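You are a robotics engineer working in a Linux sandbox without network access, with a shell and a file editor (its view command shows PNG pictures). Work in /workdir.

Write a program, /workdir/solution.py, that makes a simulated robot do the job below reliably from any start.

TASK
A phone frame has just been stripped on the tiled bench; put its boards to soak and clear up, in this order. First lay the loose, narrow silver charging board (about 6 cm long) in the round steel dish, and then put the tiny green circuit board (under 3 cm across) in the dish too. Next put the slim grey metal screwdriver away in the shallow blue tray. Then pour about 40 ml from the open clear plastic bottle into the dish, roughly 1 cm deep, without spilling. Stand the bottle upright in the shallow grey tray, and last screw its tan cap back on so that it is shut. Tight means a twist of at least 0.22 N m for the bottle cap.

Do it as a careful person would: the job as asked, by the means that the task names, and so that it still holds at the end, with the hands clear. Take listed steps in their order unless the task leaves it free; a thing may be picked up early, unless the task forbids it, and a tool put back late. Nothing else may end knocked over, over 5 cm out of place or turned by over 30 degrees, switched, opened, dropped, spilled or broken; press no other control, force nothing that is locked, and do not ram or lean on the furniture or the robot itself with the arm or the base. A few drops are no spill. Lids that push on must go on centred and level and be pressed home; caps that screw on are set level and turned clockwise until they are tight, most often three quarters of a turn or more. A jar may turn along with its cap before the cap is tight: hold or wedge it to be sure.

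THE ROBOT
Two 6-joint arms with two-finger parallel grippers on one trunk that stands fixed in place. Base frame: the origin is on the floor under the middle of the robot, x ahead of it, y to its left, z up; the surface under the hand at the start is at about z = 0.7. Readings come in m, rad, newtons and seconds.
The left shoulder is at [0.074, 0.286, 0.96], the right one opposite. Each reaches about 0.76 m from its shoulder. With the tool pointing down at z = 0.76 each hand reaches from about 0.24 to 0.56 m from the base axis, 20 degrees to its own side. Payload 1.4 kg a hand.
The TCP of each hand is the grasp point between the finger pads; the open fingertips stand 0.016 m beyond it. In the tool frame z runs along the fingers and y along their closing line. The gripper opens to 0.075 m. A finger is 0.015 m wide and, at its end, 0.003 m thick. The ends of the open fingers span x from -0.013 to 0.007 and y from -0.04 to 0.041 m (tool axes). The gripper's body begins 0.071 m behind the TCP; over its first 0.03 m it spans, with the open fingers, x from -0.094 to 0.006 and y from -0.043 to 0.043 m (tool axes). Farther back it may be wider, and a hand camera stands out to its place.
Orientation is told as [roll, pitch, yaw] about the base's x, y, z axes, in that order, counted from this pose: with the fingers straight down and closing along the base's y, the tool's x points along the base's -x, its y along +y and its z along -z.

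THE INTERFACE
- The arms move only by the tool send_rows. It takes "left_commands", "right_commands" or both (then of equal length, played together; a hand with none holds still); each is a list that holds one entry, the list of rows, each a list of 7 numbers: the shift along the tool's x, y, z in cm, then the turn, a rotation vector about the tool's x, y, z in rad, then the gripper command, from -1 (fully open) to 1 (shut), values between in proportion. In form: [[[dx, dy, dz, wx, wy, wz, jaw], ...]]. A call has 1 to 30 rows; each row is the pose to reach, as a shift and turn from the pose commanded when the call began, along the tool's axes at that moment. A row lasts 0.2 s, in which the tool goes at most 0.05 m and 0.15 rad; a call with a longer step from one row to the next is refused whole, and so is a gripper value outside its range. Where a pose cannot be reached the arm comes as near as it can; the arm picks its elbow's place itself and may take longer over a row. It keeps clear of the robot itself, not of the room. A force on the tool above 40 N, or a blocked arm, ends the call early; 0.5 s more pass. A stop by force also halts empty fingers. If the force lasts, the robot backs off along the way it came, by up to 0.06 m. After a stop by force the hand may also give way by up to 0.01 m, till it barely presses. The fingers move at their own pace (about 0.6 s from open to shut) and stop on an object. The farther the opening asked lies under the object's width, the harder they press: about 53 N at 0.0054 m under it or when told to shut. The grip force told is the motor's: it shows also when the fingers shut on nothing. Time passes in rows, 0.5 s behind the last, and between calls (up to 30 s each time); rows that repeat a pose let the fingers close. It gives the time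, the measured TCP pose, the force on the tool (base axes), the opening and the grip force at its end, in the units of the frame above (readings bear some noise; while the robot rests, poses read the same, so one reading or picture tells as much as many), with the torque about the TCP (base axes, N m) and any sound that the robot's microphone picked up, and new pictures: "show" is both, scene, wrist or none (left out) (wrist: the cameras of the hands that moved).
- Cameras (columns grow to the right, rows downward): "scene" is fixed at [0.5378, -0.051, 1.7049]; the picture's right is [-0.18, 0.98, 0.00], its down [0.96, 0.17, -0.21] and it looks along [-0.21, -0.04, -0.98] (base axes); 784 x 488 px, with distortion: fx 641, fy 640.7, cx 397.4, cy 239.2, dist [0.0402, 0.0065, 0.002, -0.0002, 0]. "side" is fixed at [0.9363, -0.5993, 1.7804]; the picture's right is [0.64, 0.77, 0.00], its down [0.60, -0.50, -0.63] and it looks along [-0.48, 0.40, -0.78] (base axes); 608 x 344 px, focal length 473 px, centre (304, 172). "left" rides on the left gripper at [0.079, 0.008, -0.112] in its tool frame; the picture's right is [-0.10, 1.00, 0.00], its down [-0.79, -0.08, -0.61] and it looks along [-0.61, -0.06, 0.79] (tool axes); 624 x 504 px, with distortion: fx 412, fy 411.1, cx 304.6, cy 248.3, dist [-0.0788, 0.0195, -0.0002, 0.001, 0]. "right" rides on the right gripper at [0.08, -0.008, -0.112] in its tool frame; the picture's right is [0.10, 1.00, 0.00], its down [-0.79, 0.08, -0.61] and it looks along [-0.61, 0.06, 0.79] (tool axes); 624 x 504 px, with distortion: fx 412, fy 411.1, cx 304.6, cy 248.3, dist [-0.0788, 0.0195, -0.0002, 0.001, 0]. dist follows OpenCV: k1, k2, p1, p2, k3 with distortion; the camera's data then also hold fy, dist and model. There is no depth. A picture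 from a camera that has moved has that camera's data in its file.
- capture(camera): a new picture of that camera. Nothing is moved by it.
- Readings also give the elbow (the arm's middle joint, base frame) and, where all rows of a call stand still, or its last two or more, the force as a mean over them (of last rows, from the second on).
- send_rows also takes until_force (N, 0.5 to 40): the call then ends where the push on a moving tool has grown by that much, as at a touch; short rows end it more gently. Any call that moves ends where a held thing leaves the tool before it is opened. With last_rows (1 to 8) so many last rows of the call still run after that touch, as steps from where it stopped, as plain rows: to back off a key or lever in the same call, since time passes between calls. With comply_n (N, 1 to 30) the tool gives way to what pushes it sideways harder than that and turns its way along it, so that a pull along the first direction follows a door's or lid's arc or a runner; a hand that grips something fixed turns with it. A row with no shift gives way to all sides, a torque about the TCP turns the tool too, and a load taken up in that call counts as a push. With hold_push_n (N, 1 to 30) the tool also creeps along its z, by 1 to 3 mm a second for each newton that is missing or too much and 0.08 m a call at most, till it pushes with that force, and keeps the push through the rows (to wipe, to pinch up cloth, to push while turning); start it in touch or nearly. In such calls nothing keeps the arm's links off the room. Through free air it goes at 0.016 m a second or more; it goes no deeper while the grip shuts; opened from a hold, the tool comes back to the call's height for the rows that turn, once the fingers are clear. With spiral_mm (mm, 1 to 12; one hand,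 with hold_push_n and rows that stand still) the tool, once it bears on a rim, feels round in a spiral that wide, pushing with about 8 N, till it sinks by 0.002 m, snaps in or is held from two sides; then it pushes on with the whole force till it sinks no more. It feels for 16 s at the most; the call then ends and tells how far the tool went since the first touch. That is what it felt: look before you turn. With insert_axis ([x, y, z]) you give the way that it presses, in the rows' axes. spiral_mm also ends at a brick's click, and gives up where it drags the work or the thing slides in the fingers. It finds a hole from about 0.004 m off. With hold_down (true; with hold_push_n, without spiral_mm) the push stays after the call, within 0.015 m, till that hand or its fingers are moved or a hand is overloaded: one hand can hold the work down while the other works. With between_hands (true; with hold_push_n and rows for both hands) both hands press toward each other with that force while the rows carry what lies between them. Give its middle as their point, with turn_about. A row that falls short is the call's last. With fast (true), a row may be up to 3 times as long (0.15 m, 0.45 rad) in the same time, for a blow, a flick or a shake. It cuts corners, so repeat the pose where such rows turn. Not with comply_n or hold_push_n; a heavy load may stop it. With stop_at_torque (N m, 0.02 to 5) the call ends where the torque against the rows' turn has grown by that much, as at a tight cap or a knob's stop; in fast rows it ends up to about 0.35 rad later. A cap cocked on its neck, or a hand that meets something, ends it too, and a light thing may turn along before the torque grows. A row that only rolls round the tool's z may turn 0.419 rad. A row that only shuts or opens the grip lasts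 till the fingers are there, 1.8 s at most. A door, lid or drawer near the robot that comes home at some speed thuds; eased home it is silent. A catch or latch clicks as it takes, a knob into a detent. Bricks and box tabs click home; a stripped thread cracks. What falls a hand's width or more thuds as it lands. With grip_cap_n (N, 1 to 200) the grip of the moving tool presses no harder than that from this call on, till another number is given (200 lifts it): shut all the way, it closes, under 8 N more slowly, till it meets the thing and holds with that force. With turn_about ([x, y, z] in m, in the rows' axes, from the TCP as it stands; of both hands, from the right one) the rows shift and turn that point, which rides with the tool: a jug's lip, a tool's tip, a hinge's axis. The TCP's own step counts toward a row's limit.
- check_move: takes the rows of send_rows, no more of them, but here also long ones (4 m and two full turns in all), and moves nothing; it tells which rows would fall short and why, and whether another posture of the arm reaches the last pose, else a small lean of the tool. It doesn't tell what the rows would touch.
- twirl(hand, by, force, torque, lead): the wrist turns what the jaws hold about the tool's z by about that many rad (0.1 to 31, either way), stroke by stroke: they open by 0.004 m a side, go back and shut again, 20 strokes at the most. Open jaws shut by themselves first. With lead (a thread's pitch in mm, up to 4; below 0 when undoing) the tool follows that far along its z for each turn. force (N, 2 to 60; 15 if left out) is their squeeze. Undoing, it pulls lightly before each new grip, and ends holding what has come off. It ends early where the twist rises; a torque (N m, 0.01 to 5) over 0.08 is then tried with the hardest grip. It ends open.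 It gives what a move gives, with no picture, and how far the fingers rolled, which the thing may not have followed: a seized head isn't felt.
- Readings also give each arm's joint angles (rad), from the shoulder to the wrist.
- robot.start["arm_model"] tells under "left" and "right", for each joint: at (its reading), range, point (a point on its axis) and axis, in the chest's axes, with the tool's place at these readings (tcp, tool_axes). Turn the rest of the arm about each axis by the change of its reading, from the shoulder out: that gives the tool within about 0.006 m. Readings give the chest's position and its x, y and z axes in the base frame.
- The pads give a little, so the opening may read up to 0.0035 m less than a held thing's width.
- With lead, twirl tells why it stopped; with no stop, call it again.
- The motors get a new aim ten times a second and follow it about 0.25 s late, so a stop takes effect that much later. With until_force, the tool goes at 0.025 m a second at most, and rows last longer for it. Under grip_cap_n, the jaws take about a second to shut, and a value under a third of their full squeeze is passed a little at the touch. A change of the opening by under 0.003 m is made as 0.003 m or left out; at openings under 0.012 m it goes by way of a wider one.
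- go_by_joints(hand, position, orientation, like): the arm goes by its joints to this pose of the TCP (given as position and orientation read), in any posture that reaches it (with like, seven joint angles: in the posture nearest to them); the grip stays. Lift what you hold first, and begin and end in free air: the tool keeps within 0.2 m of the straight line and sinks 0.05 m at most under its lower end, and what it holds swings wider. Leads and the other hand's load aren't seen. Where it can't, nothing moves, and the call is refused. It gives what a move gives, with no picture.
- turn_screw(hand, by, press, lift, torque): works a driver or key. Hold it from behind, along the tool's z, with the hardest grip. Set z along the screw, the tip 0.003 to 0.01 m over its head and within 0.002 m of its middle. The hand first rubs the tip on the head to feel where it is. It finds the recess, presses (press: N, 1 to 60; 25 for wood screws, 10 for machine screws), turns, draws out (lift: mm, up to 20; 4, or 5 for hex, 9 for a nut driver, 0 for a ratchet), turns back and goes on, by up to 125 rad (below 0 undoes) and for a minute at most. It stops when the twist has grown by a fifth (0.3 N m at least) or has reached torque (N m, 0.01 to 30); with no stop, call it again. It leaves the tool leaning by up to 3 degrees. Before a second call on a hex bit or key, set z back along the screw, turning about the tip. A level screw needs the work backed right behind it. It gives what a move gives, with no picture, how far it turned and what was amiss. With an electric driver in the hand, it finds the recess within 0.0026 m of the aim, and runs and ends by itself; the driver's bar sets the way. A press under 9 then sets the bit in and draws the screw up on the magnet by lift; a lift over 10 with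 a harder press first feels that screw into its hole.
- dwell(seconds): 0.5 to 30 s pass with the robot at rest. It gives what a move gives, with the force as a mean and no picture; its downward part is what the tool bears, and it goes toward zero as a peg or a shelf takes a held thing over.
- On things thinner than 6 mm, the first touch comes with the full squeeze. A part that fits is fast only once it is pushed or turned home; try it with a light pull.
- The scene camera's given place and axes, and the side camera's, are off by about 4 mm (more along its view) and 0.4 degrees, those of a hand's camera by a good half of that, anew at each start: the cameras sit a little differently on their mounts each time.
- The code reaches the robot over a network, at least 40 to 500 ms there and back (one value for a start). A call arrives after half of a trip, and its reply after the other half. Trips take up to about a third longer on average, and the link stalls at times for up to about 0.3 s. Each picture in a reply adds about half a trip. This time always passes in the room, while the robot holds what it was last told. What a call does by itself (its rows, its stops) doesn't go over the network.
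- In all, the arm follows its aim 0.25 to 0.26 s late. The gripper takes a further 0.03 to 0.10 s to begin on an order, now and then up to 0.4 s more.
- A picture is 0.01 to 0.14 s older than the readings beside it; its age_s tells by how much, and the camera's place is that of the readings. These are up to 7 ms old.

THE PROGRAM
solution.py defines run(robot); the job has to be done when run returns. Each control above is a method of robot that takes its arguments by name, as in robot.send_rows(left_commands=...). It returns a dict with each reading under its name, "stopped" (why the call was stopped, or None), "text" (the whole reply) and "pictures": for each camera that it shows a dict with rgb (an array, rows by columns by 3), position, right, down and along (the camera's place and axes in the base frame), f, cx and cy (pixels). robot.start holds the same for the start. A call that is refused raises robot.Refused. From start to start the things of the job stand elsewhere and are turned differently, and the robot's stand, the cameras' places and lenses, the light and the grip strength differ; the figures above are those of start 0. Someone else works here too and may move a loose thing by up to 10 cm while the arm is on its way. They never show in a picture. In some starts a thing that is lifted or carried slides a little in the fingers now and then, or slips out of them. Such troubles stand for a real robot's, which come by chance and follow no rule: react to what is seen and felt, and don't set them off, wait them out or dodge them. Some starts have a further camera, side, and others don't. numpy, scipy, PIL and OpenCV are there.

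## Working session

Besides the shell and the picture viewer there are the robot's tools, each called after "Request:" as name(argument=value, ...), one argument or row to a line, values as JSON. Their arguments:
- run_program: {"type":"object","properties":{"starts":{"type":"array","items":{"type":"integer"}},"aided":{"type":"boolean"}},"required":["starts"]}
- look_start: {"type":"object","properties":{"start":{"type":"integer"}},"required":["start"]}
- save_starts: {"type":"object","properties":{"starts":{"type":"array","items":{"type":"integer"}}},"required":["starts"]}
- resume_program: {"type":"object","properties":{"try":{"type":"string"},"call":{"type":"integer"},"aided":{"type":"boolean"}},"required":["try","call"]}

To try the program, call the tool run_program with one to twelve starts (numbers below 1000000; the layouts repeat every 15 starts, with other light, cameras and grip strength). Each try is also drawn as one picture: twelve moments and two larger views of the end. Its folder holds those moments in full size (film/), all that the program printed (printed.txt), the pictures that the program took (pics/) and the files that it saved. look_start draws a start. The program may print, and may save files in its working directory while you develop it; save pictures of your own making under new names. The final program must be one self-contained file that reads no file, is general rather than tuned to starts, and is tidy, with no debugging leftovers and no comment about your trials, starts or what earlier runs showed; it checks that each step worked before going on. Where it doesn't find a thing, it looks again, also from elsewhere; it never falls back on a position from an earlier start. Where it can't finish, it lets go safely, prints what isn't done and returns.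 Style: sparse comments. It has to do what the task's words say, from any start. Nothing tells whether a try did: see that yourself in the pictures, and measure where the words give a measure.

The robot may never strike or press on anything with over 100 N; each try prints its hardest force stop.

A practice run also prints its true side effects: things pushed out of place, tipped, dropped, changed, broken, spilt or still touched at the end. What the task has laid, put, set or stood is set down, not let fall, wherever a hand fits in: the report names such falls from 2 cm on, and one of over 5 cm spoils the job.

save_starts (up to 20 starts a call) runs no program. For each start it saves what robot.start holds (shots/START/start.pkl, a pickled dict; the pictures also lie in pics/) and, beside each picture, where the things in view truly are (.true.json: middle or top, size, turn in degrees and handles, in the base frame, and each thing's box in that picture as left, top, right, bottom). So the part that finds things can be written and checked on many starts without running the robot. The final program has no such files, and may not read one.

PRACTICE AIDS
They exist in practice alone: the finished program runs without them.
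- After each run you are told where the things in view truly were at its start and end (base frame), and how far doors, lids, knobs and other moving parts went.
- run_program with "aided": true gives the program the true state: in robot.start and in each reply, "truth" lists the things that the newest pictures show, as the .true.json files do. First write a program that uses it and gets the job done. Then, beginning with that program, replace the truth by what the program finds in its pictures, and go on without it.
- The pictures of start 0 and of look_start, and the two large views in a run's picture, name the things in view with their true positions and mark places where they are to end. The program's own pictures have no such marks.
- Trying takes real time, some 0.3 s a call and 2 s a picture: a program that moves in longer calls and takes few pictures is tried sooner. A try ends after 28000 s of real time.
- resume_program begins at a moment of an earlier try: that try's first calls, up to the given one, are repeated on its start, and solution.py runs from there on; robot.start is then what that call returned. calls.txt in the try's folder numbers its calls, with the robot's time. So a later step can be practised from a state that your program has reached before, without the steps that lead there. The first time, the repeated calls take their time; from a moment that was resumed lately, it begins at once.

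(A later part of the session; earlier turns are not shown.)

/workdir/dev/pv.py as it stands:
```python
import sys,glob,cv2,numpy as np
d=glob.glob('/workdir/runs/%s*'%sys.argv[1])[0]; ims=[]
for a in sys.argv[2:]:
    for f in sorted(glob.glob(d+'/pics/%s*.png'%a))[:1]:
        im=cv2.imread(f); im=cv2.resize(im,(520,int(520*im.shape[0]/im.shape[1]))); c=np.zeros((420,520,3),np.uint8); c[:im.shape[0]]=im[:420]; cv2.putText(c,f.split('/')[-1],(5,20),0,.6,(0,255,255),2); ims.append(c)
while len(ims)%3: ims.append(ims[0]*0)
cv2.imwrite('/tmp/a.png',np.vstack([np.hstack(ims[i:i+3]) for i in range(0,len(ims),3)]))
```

View /workdir/runs/075_start1061/film.png

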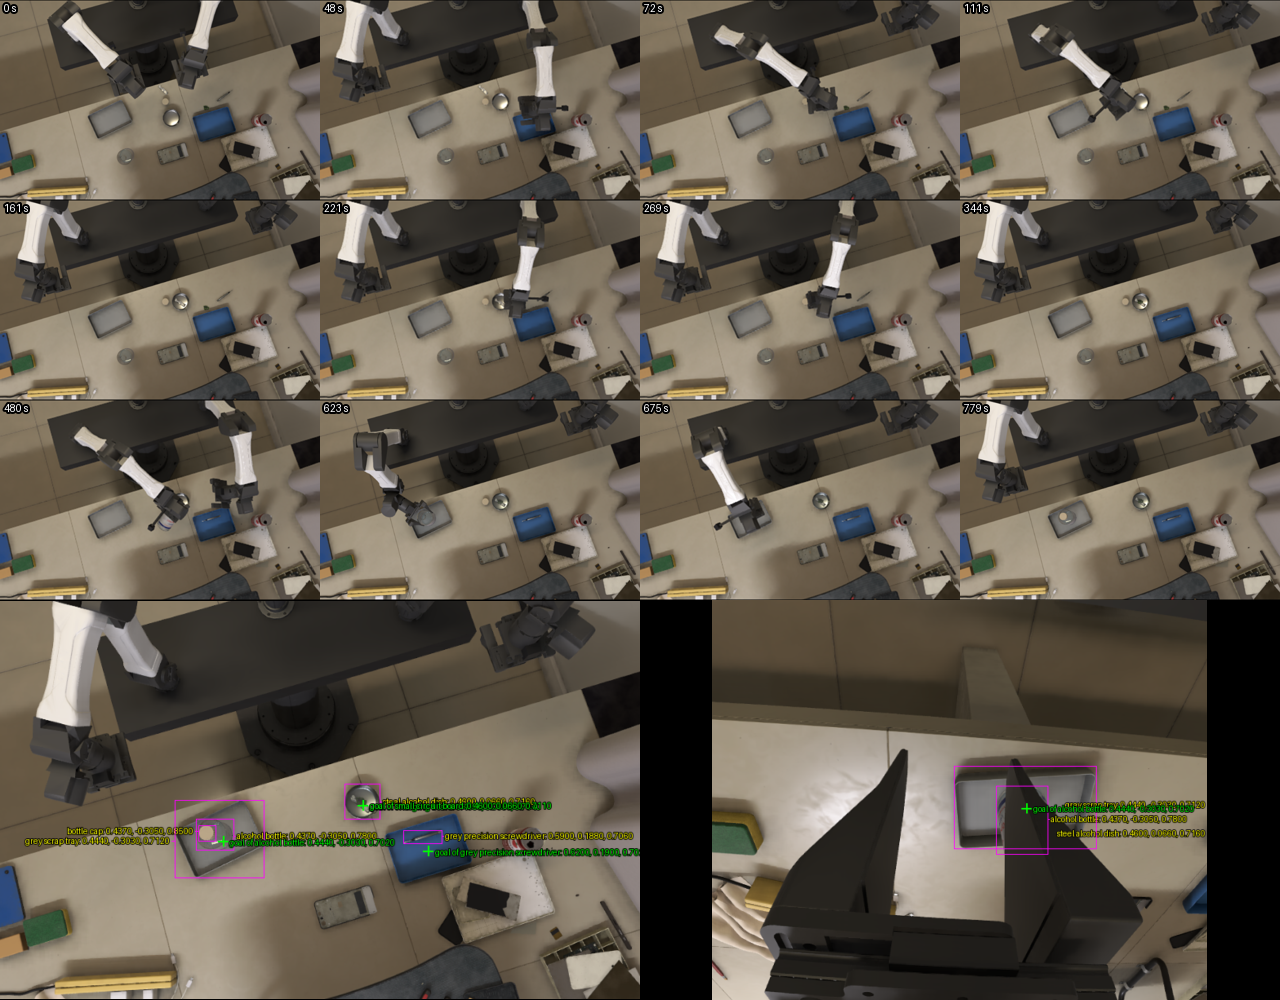

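View /workdir/runs/075_start1065/film.png

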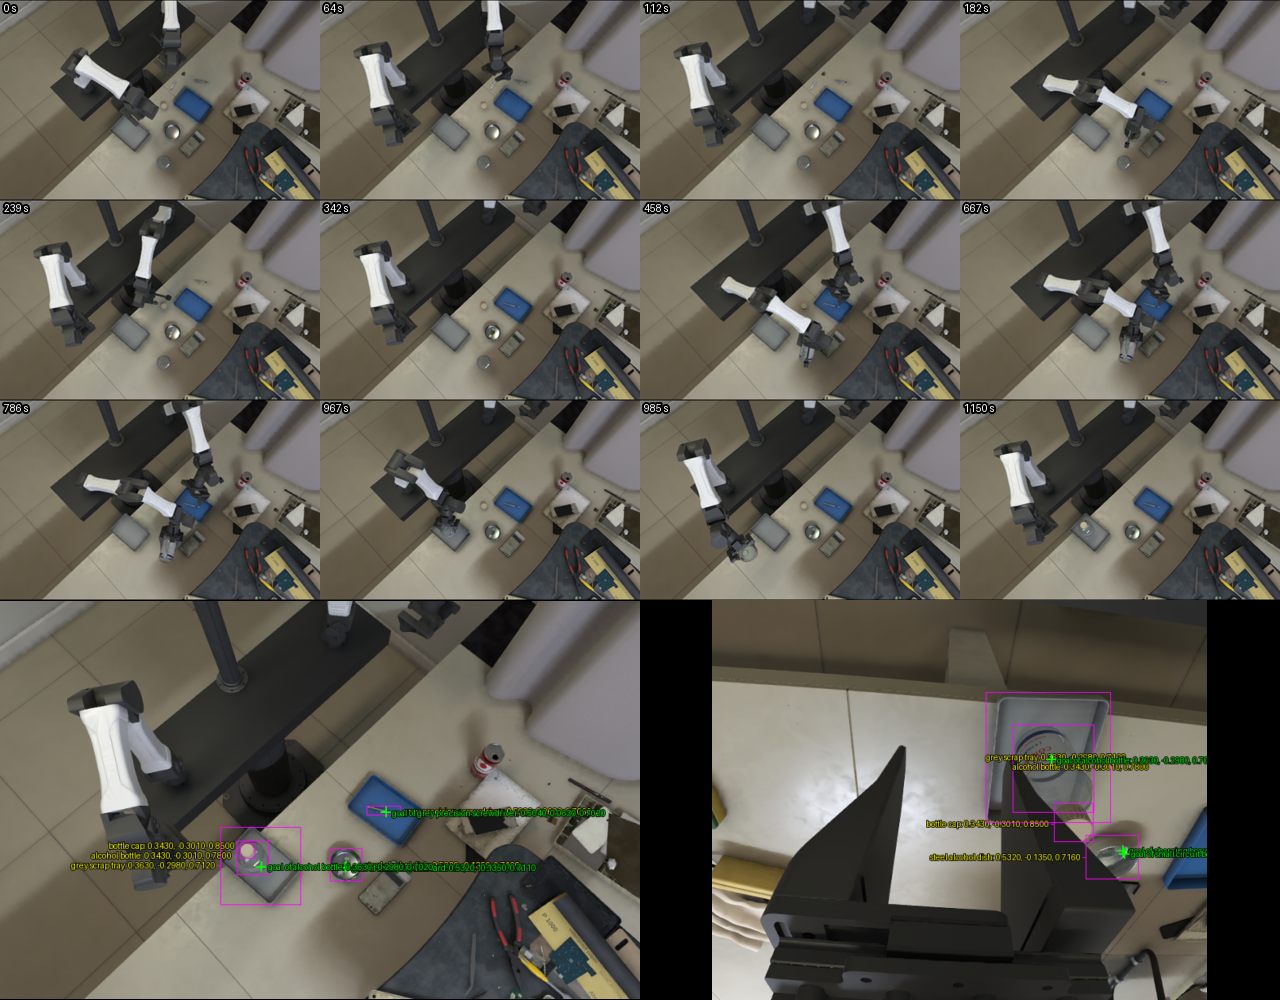

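View /tmp/b.png

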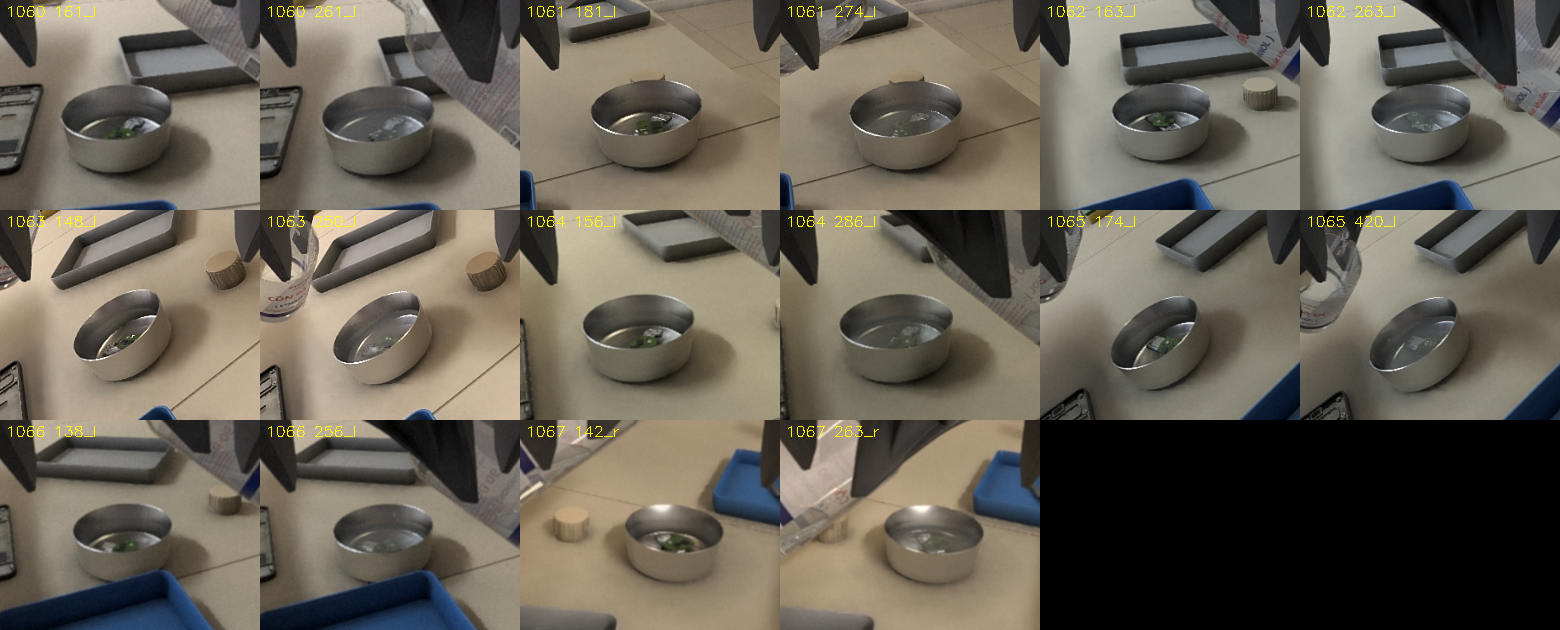

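```bash
cd /workdir/dev; cat p_pour.py; cat b.sh; cat t32.py; sed -n 150,400p ../runs/075_start1065/calls.txt | awk '{printf "%s %s %s | ", $1,$2,substr($4,1,4)}'
```

```text
LIP = np.array([0.012, 0, 0.156])
TILTS, LIP_HEIGHTS = rad([60, 75, 85, 95, 105, 118]), [0.135, 0.095, 0.074, 0.066, 0.064, 0.064]
ROLLS = rad([100, 50, 0, -50, -100])
BACK_OFF, CAP_GRASP = 0.09, 0.159
DOSE, ML_PER_M = 40, 4150
ML_PER_DEGREE = rad([96, 100, 104, 108, 118]), [12, 9, 5.5, 3.5, 1.5]
DEPTHS = np.arange(-24, 88) * 0.00025


def depth_in(before, after, known):
    """The liquid's depth, from two unrolled pictures of the dish's far wall and its depth in the first.

    Refraction lifts the floor's edge, which tells the depth roughly; the top of the bluer band tells it closely."""
    old, new = (np.gradient(np.exp(wall[..., 0]), axis=0)[12:] for wall in (before, after))
    lift = np.argmax([(old[:36] * new[k:k + 36]).sum() / norm(new[k:k + 36]) for k in range(24)])
    rough = known + (DEPTHS[lift] - DEPTHS[0]) / 0.37
    steps = np.correlate(np.median((after - before)[..., 1], 1), np.repeat([0.1, -0.1], 10), "same") * (DEPTHS < 0.018)
    top = DEPTHS[steps > 0.028].max(initial=0)
    if top < known + 0.002:
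        return rough
    close = DEPTHS[(steps * (DEPTHS > top - 0.0025)).argmax()]
    return close + 0.3 * np.clip(rough - close, -0.002, 0.002)


class Pourer(Tidier):
    """Pours with one hand while the other hand's camera watches the level."""

    def __init__(self, robot):
        super().__init__(robot)
        self.poured, self.tilt, self.viewpoints = 0, rad(88), []

    def tilted(self, hold, tilt, toward, spin):
        """The tool's pose that keeps the bottle's lip over the dish."""
        frame = turn_about(UP, toward) @ turn_about([0, 1.0, 0], tilt)
        lip = self.things["dish"].foot + UP * np.interp(tilt, TILTS, LIP_HEIGHTS) - heading(toward) * 0.013
        return hold.tool(lip - frame @ LIP, frame @ turn_about(UP, spin))

    def pouring_strain(self, arm, hold, toward, spin):
        balls = np.vstack([hand_balls(0.07) + [0, 0, 0, 0.008], hold.balls])
        return np.mean([self.strain(arm, *self.tilted(hold, tilt, toward, spin), balls, ["bottle"], [0, CARRY] if tilt == TILTS[0] else [0])
                        for tilt in TILTS], 0)

    def choose_pour(self, arm, hold):
        toward, spin = grid(rad(np.arange(0, 360, 10)), rad(np.arange(-100, 101, 10)))
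        cost = 0.4 * abs(spin) + self.pouring_strain(arm, hold, toward, spin)
        return cost.min(), toward[cost.argmin()], spin[cost.argmin()]

    def capping_strain(self, arm, feet):
        return np.mean([self.strain(arm, feet + UP * CAP_GRASP, tool_axes(bearing(feet - arm.base) + roll), hand_balls(0.04), ["bottle", "cap"])
                        for roll in ROLLS], 0)

    def choose_stand(self, arm, hold):
        """Where in the grey tray the bottle can be stood, let go of, and capped from above."""
        x, y = grid(np.linspace(-0.04, 0.04, 5), [-0.01, 0, 0.01])
        feet = self.things["grey tray"].carry(np.c_[x, y, 0 * x + FLOORS["grey tray"]])
        spot, yaw = grid(range(len(x)), rad(np.arange(0, 360, 10)))
        p, R = hold.tool(feet[spot], turn_about(UP, yaw))
        cost = (5 * abs(x) + 20 * abs(y) + 2 * np.min([self.capping_strain(each, feet) for each in self.arms], 0))[spot]
        cost += self.strain(arm, p, R, hand_balls(FULL_OPENING), ["bottle"], [0, CARRY, -R[:, :, 2] * BACK_OFF])
        return cost.min(), p[cost.argmin()], R[cost.argmin()]

    def choose_clasp(self, bottle):
        """The arm and tool pose for taking the bottle by its sides."""
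        least, best = np.inf, None
        for arm, lean, height in itertools.product(self.arms, rad([58, 65, 72]), (0.07, 0.08)):
            yaw = bearing(bottle.foot - arm.base) + rad(np.arange(-60, 61, 5))
            p, R = np.tile(bottle.foot + UP * height, (len(yaw), 1)), tool_axes(yaw, lean)
            cost = self.strain(arm, p, R, hand_balls(FULL_OPENING), ["bottle"], [0, UP * 0.015, -R[:, :, 2] * BACK_OFF])
            cost += 50 * height + 20 * max(lean - rad(65), 0)
            k = (cost + 0.3 * norm(arm.reach(p, R)[0] - arm.q, axis=1) + 0.3 * abs(yaw - yaw.mean())).argmin()
            if cost[k] < least:
                hold = Hold(bottle, p[k], R[k])
                total = cost[k] + self.choose_pour(arm, hold)[0] + self.choose_stand(arm, hold)[0]
                least, best = (total, (arm, p[k], R[k])) if total < least else (least, best)
        if not best:
            raise Trouble("no hand can get at the bottle")
        return best

    def look_at_bottle(self, views, span):
        """Fit the bottle's outline from first guesses up to span round its last place."""
        old, shifts = self.things["bottle"], np.arange(-span, span + 1e-6, 0.01)
        guesses = [old.shifted([x, y, 0]) for x in shifts for y in shifts]
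        counts = [refine(views, guess, (12, 6, 2.5), 0.002) for guess in guesses]
        if max(counts) < 35 * (len(views) + 1):
            self.doubts.append(old)
            raise Trouble("the bottle is not where it was seen")
        found = guesses[np.argmax(counts)]
        self.things["bottle"] = old.shifted(found.pose - old.pose)
        return found.foot

    def look_across(self, view):
        """Correct the bottle's place only across the line of sight."""
        bottle, seen = self.things["bottle"], copy.copy(self.things["bottle"])
        refine([view], seen, (12, 6, 2.5), 0.002)
        across = heading(bearing(bottle.foot - view.t) + np.pi / 2)
        bottle.pose = bottle.pose + across * np.clip((seen.foot - bottle.foot) @ across, -0.006, 0.006)

    def clasp(self, arm, p, R, just_seen=False):
        """Close in on the bottle by sight, since it only just fits between the fingers."""
        arm.jaw, back, grasp = -1.0, -R[:, 2] * BACK_OFF, p - self.things["bottle"].foot
        self.go(arm, p + back, R)
        for share, span in ((1, 0.03), (0.7, 0.01)):
            arm.line(p + back * share, R)
            if just_seen:
                self.look_across(self.shoot(arm))
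            else:
                self.look_at_bottle([self.shoot(arm)], span)
            p = self.things["bottle"].foot + grasp
            arm.line(p + back * share, R)
        arm.settle(p + back * 0.6, R, 0.0006)
        arm.line(p, R, step=0.005)
        arm.grip(0, rows=4, grip_cap_n=200)
        if not 0.06 < arm.width < 0.072:
            raise Trouble("the bottle is not between the fingers")

    def unclasp(self, arm):
        arm.grip(FULL_OPENING)
        p, R = arm.pose()
        arm.line(p - R[:, 2] * BACK_OFF, R, step=0.006)

    def has_slid(self, arm):
        """Look how the bottle lies in the hand, and go by that if it has changed."""
        view, seen = self.shoot(arm), copy.copy(arm.hold)
        view.t, view.R = arm.eye, arm.lens
        seen.foot, seen.axes, fit = bottle_in_hand(view, seen.foot, seen.axes)
        if fit > 22 and norm(seen.balls - arm.hold.balls, axis=1).max() > 0.006:
            arm.hold = seen
        return arm.hold is seen

    def regrip(self, reason):
        self.put_back()
        raise Trouble(reason)

    def take_bottle(self):
        self.need("bottle", "dish", "grey tray")
        arm, p, R = self.choose_clasp(self.things["bottle"])
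        self.clasp(arm, p, R)
        p, R = arm.pose()
        arm.hold = Hold(self.things.pop("bottle"), p, R)
        arm.line(p + UP * 0.015, R, step=0.004)
        arm.line(p + UP * 0.015 - R[:, 2] * BACK_OFF / 2, R, step=0.008)
        if self.has_slid(arm):
            across, _, height = -arm.hold.foot @ arm.hold.axes
            if height > 0.093 or abs(across) > 0.018:
                self.regrip("the bottle has slid too far in the fingers")
        return arm

    def choose_watch(self, arm, pourer):
        """A pose from which the free hand sees the dish's far wall, low enough for the liquid to show."""
        dish = self.things["dish"]
        yaw, roll, slope, distance = grid(rad(np.arange(0, 360, 15)), rad(np.arange(-90, 91, 30)), rad([30, 35, 42]), [0.22, 0.26, 0.3, 0.34, 0.38])
        sight = heading(yaw) * np.cos(slope)[:, None] - UP * np.sin(slope)[:, None]
        R = turn(sight * roll[:, None]) @ tool_axes(yaw, np.arccos(-GAZE[0]) - slope)
        eyes = dish.foot + UP * 0.02 - sight * distance[:, None]
        p = eyes - R @ arm.eye
        cost = self.strain(arm, p, R, hand_balls(FULL_OPENING), shifts=[0]) + 6 * distance + 2 * slope + 0.1 * abs(roll)
        free = np.isfinite(cost)
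        apart = self.gap_between_arms(arm, arm.reach(p[free], R[free])[0], hand_balls(FULL_OPENING))
        cost[free] += np.where(apart > 0, 0.003 / (abs(apart) + 0.0005), np.inf)
        rays = np.linspace(dish.foot + UP * 0.012 + heading(yaw + np.array([[-0.7], [0], [0.7]])) * 0.038, eyes, 30)
        gaps = [thing.distance(rays) for thing in self.things.values() if thing is not dish]
        gaps.append(self.distance_to(pourer, rays, [pourer.q, self.claims[pourer][0]]) - 0.007)
        cost = np.where(np.min(gaps, (0, 1, 2)) > 0, cost + 0.1 / (p[:, 0] - 0.16).clip(1e-3), np.inf)
        k = cheapest(cost + sum(2 * (norm(eyes - tried, axis=1) < 0.07) for tried in self.viewpoints), "the free hand cannot watch the dish")
        self.viewpoints.append(eyes[k])
        return p[k], R[k]

    def sight_dish(self, arm):
        """A picture of the dish, and its place in it."""
        view, dish = self.shoot(arm), copy.copy(self.things["dish"])
        if refine([view], dish, (6, 4, 2.5), 0.003) < 45 or norm(dish.foot - self.things["dish"].foot) > 0.012:
            del self.things["dish"]
            raise Trouble("the dish is not under the bottle")
        return view, dish

    def prepare_pour(self, arm):
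        """Bring both hands into place, so far apart that the robot will not halt them with the bottle tilted."""
        watcher = self.other(arm)
        for _ in range(3):
            cost, *way = self.choose_pour(arm, arm.hold)
            if np.isinf(cost):
                self.regrip("the dish is out of reach with this grip")
            poses = [self.tilted(arm.hold, tilt, *way) for tilt in TILTS]
            self.go(arm, poses[0][0] + CARRY, poses[0][1])
            if not self.has_slid(arm):
                break
        self.claims, watcher.jaw = {arm: [arm.solve(*pose) for pose in poses]}, -1.0
        self.go(watcher, *self.choose_watch(watcher, arm))
        nearer = watcher.pose()[0] - self.sight_dish(watcher)[1].foot
        if arm.is_hindered([arm.solve(p + nearer / norm(nearer) * 0.015, R) for p, R in poses]):
            raise Trouble("the hands are too close together at the dish")
        arm.line(*poses[0], step=0.008)
        return way

    def gauge(self, arm, first, dish, known):
        """The still liquid's depth; first is the hand's picture of the dish at the known depth."""
        z, around = np.meshgrid(DEPTHS + FLOORS["dish"], np.linspace(-0.7, 0.7, 70), indexing="ij")
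        wall = dish.foot + heading(bearing(dish.foot - first.t) + around) * (0.0368 + 0.18 * z)[..., None] + UP * z[..., None]
        depths = [known]
        while len(depths) < 2 or len(depths) < 6 and abs(depths[-1] - depths[-2]) > 0.0007:
            self.robot.dwell(seconds=1.5)
            view, seen = self.shoot(arm), copy.copy(dish)
            # A resting arm creeps, and its readings tell only a part of that.
            view.t, view.R = first.t + view.given[0] - first.given[0], view.given[1] @ first.given[1].T @ first.R
            if refine([view], seen, (8, 6, 4, 2.5)) < 30 or norm(seen.foot - dish.foot) > 0.01:
                raise Trouble("the dish is no longer under the bottle")
            depths.append(depth_in(first.sample(first.project(wall)), view.sample(view.project(wall + seen.foot - dish.foot)), known))
        return np.median(depths[1:][-3:]) if len(depths) == 6 else depths[-1]

    def pour(self):
        """Let out a little at a time, tilting back in between, since only still liquid shows its level."""
        arm = self.holder() or self.take_bottle()
        if "dish" not in self.things:
            self.need("dish")
        way, watcher = self.prepare_pour(arm), self.other(arm)
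        (first, dish), known = self.sight_dish(watcher), self.poured / ML_PER_M
        for _ in range(30):
            if self.poured > DOSE - 2 or self.tilt >= TILTS[-1]:
                break
            if self.has_slid(arm):
                leaning = np.arccos((arm.pose()[1] @ arm.hold.axes)[2, 2])
                self.tilt -= max(TILTS[0] - leaning, 0) + rad(1)
                cheapest(self.pouring_strain(arm, arm.hold, *np.vstack(way)), "the bottle has slid too far to pour this way")
                arm.line(*self.tilted(arm.hold, TILTS[0], *way), step=0.008)
            wanted = min(19 if self.poured < 8 else 12, DOSE - self.poured)
            tilt = min(self.tilt + rad(wanted / np.interp(self.tilt, *ML_PER_DEGREE)), TILTS[-1])
            path = [arm.solve(*self.tilted(arm.hold, each, *way)) for each in tilt - (tilt - TILTS[0]) * np.linspace(1, 0, 26) ** 2]
            try:
                arm.follow(path)
                self.tilt = tilt
                self.robot.dwell(seconds=3)
                arm.follow(path[::-2] + path[:1])
            except Stopped:
                arm.glide(path[:1], 0.6)
                if not arm.holds:
                    raise
            try:
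                self.poured = self.gauge(watcher, first, dish, known) * ML_PER_M
            except Trouble:
                # Once the liquid flows, a step gives about what it is meant to.
                self.poured += wanted * (self.poured > 5)
                raise
        p, R = self.tilted(arm.hold, TILTS[0], *way)
        arm.line(p + CARRY, R, step=0.008)
        self.claims = {}
        verdict = "Poured" if abs(self.poured - DOSE) < 0.25 * DOSE else f"Not done as asked: instead of {DOSE} ml, poured"
        print(f"{verdict} about {self.poured:.0f} ml.")
        return True

    def stand(self):
        arm = self.holder() or self.take_bottle()
        for _ in range(2):
            cost, p, R = self.choose_stand(arm, arm.hold)
            if np.isinf(cost):
                self.regrip("the grey tray is out of reach with this grip")
            self.go(arm, p + CARRY, R)
            view, tray = self.overhead(), self.things["grey tray"].foot[:2]
            scores, poses = view.scores("grey tray", tray - 0.11, tray + 0.11, view.free)
            if norm(poses[scores.argmax(), :2] - tray) < 0.012:
                break
            self.need("grey tray")
        else:
            self.go(arm, p + CARRY, R)
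        if self.has_slid(arm):
            return False
        arm.line(p + UP * 0.015, R, step=0.008)
        arm.settle(p + UP * 0.015, R)
        arm.line(p, R, step=0.003, push=2)
        (p, R), hold, arm.hold = arm.pose(), arm.hold, None
        self.things["bottle"] = Thing("bottle", (p + R @ hold.foot) * [1, 1, 0], BENCH + FLOORS["grey tray"])
        self.unclasp(arm)
        self.look_at_bottle([self.shoot(arm)], 0.01)
        self.finished.add("bottle")
        return True
#!/bin/bash
cd /workdir/dev; ./mk.sh p_kin.py p_arm.py p_view.py p_world.py p_plan.py p_eyes.py p_job.py p_pour.py p_cap.py p_run.py xrun.py ${1:-y5.py}; python -m pyflakes ../solution.py 2>/dev/null | head; python -c "import ast;ast.parse(open('../solution.py').read())"
from lib import *
import glob
d=glob.glob('/workdir/runs/%s*'%sys.argv[1])[0]; C=pickle.load(open(d+'/calls.pkl','rb')); key=sys.argv[4] if sys.argv[4:] else 'bottle'
for i,(n,k,o) in list(enumerate(C,1))[int(sys.argv[2])-1:int(sys.argv[3])]:
    if n=='send_rows':
        h='left' if 'left_commands' in k else 'right'
        print(i,h[0],len(k[h+'_commands'][0]),o[h+'_position'],'yaw %.0f'%deg(o[h+'_orientation'][2]),'F',o[h+'_contact_force'],'M',o[h+'_moment'][2],'w',o[h+'_grip_width'],o[h+'_grasp_force'],np.round(o[h+'_joint angles'],2)[[0,1,3,4,5,6]] if os.environ.get('Q') else '',(o['stopped'] or '')[-90:-40])
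    else: print(i,n,[(t['name'][-6:],t['centre'],t['yaw']) for t in o.get('truth',[]) if key in t['name'] and 'centre' in t])
150 395.3 send | 151 401.4 send | 152 405.1 dwel | 153 408.8 send | 154 411.0 dwel | 155 411.1 capt | 156 411.4 capt | 157 418.0 send | 158 421.6 dwel | 159 425.3 send | 160 427.5 dwel | 161 427.7 capt | 162 428.0 capt | 163 434.5 send | 164 438.2 dwel | 165 441.9 send | 166 444.1 dwel | 167 444.2 capt | 168 444.5 capt | 169 451.0 send | 170 454.7 dwel | 171 458.4 send | 172 460.6 dwel | 173 460.8 capt | 174 461.1 capt | 175 467.6 send | 176 471.3 dwel | 177 475.0 send | 178 477.2 dwel | 179 477.3 capt | 180 477.6 capt | 181 484.6 send | 182 488.3 dwel | 183 492.0 send | 184 494.2 dwel | 185 494.4 capt | 186 494.6 capt | 187 501.1 send | 188 504.8 dwel | 189 508.5 send | 190 510.7 dwel | 191 510.9 capt | 192 511.2 capt | 193 517.7 send | 194 521.3 dwel | 195 525.0 send | 196 527.2 dwel | 197 527.4 capt | 198 527.7 capt | 199 534.2 send | 200 537.9 dwel | 201 541.6 send | 202 543.8 dwel | 203 544.0 capt | 204 544.3 capt | 205 550.8 send | 206 554.5 dwel | 207 558.2 send | 208 560.4 dwel | 209 560.5 capt | 210 562.8 dwel | 211 563.0 capt | 212 563.3 capt | 213 569.8 send | 214 573.5 dwel | 215 577.2 send | 216 579.4 dwel | 217 579.5 capt | 218 581.9 dwel | 219 582.0 capt | 220 582.3 capt | 221 588.8 send | 222 592.5 dwel | 223 596.2 send | 224 598.4 dwel | 225 598.6 capt | 226 600.9 dwel | 227 601.0 capt | 228 601.3 capt | 229 602.8 send | 230 608.9 send | 231 612.6 dwel | 232 616.3 send | 233 618.5 dwel | 234 618.6 capt | 235 620.9 dwel | 236 621.1 capt | 237 621.4 capt | 238 622.9 send | 239 629.0 send | 240 632.7 dwel | 241 636.4 send | 242 638.6 dwel | 243 638.7 capt | 244 641.0 dwel | 245 641.2 capt | 246 641.5 capt | 247 648.1 send | 248 651.8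 dwel | 249 655.5 send | 250 657.6 dwel | 251 657.8 capt | 252 660.1 dwel | 253 660.3 capt | 254 660.6 capt | 255 667.2 send | 256 670.9 dwel | 257 674.6 send | 258 676.7 dwel | 259 676.9 capt | 260 679.2 dwel | 261 679.4 capt | 262 679.7 capt | 263 686.1 send | 264 689.8 dwel | 265 693.5 send | 266 695.7 dwel | 267 695.9 capt | 268 698.2 dwel | 269 698.4 capt | 270 698.6 capt | 271 705.1 send | 272 708.8 dwel | 273 712.5 send | 274 714.7 dwel | 275 714.8 capt | 276 717.1 dwel | 277 717.3 capt | 278 717.6 capt | 279 724.1 send | 280 727.8 dwel | 281 731.5 send | 282 733.7 dwel | 283 733.9 capt | 284 736.1 dwel | 285 736.3 capt | 286 736.6 capt | 287 743.1 send | 288 746.8 dwel | 289 750.5 send | 290 752.7 dwel | 291 752.9 capt | 292 755.2 dwel | 293 755.4 capt | 294 755.7 capt | 295 762.1 send | 296 765.8 dwel | 297 769.5 send | 298 771.7 dwel | 299 771.9 capt | 300 774.2 dwel | 301 774.4 capt | 302 774.6 capt | 303 776.1 send | 304 782.2 send | 305 785.9 dwel | 306 789.6 send | 307 791.8 dwel | 308 792.0 capt | 309 794.2 dwel | 310 794.4 capt | 311 794.7 capt | 312 801.2 send | 313 804.9 dwel | 314 808.6 send | 315 810.8 dwel | 316 810.9 capt | 317 813.2 dwel | 318 813.4 capt | 319 813.7 capt | 320 820.2 send | 321 823.9 dwel | 322 827.6 send | 323 829.8 dwel | 324 829.9 capt | 325 832.2 dwel | 326 832.4 capt | 327 832.7 capt | 328 839.2 send | 329 842.9 dwel | 330 846.6 send | 331 848.8 dwel | 332 849.0 capt | 333 851.3 dwel | 334 851.4 capt | 335 851.7 capt | 336 858.2 send | 337 861.9 dwel | 338 865.6 send | 339 867.8 dwel | 340 868.0 capt | 341 870.3 dwel | 342 870.5 capt | 343 870.8 capt | 344 877.2 send | 345 880.9 dwel | 346 884.6 send | 347 886.8 dwel | 348 887.0 capt | 349 889.3 dwel | 350 889.5 capt | 351 889.8 capt | 352 896.3 send | 353 900.0 dwel | 354 903.6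 send | 355 905.8 dwel | 356 906.0 capt | 357 908.3 dwel | 358 908.5 capt | 359 908.8 capt | 360 915.2 send | 361 918.9 dwel | 362 922.6 send | 363 924.8 dwel | 364 925.0 capt | 365 927.3 dwel | 366 927.5 capt | 367 927.8 capt | 368 929.2 send | 369 935.3 send | 370 939.0 dwel | 371 942.7 send | 372 944.9 dwel | 373 945.1 capt | 374 947.4 dwel | 375 947.6 capt | 376 949.8 send | 377 955.1 send | 378 961.6 send | 379 966.5 send | 380 966.7 capt | 381 971.6 send | 382 971.8 capt | 383 979.5 send | 384 979.7 capt | 385 984.5 send | 386 984.7 capt | 387 992.6 send | 388 992.8 capt | 389 994.8 send | 390 995.9 send | 391 997.0 send | 392 998.1 send | 393 999.2 send | 394 1000.9 send | 395 1002.4 send | 396 1006.2 send | 397 1006.4 capt | 398 1011.2 send | 399 1011.4 capt | 400 1019.5 send | 
```

```bash
cd /workdir/dev; python - <<'E'
import glob,cv2,numpy as np,os
d='/workdir/runs/075_start1065/pics/'
ims=[]
for n in (174,218,231,238,246,255,273,291,317,342,369,394,420,):
    f=d+'%03d_left.png'%n
    im=cv2.imread(f); c=(312,150); im=cv2.rotate(im[c[1]-70:c[1]+70,c[0]-80:c[0]+80],cv2.ROTATE_180); im=cv2.resize(im,None,fx=1.9,fy=1.9,interpolation=cv2.INTER_CUBIC); cv2.putText(im,str(n),(5,16),0,.5,(0,255,255),1); ims.append(im)
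while len(ims)%5: ims.append(ims[0]*0)
cv2.imwrite('/tmp/b.png',np.vstack([np.hstack(ims[i:i+5]) for i in range(0,len(ims),5)]))
E
python pv.py 075_start1065 178 256 265 274 353 412
```

```text
(no output)
```

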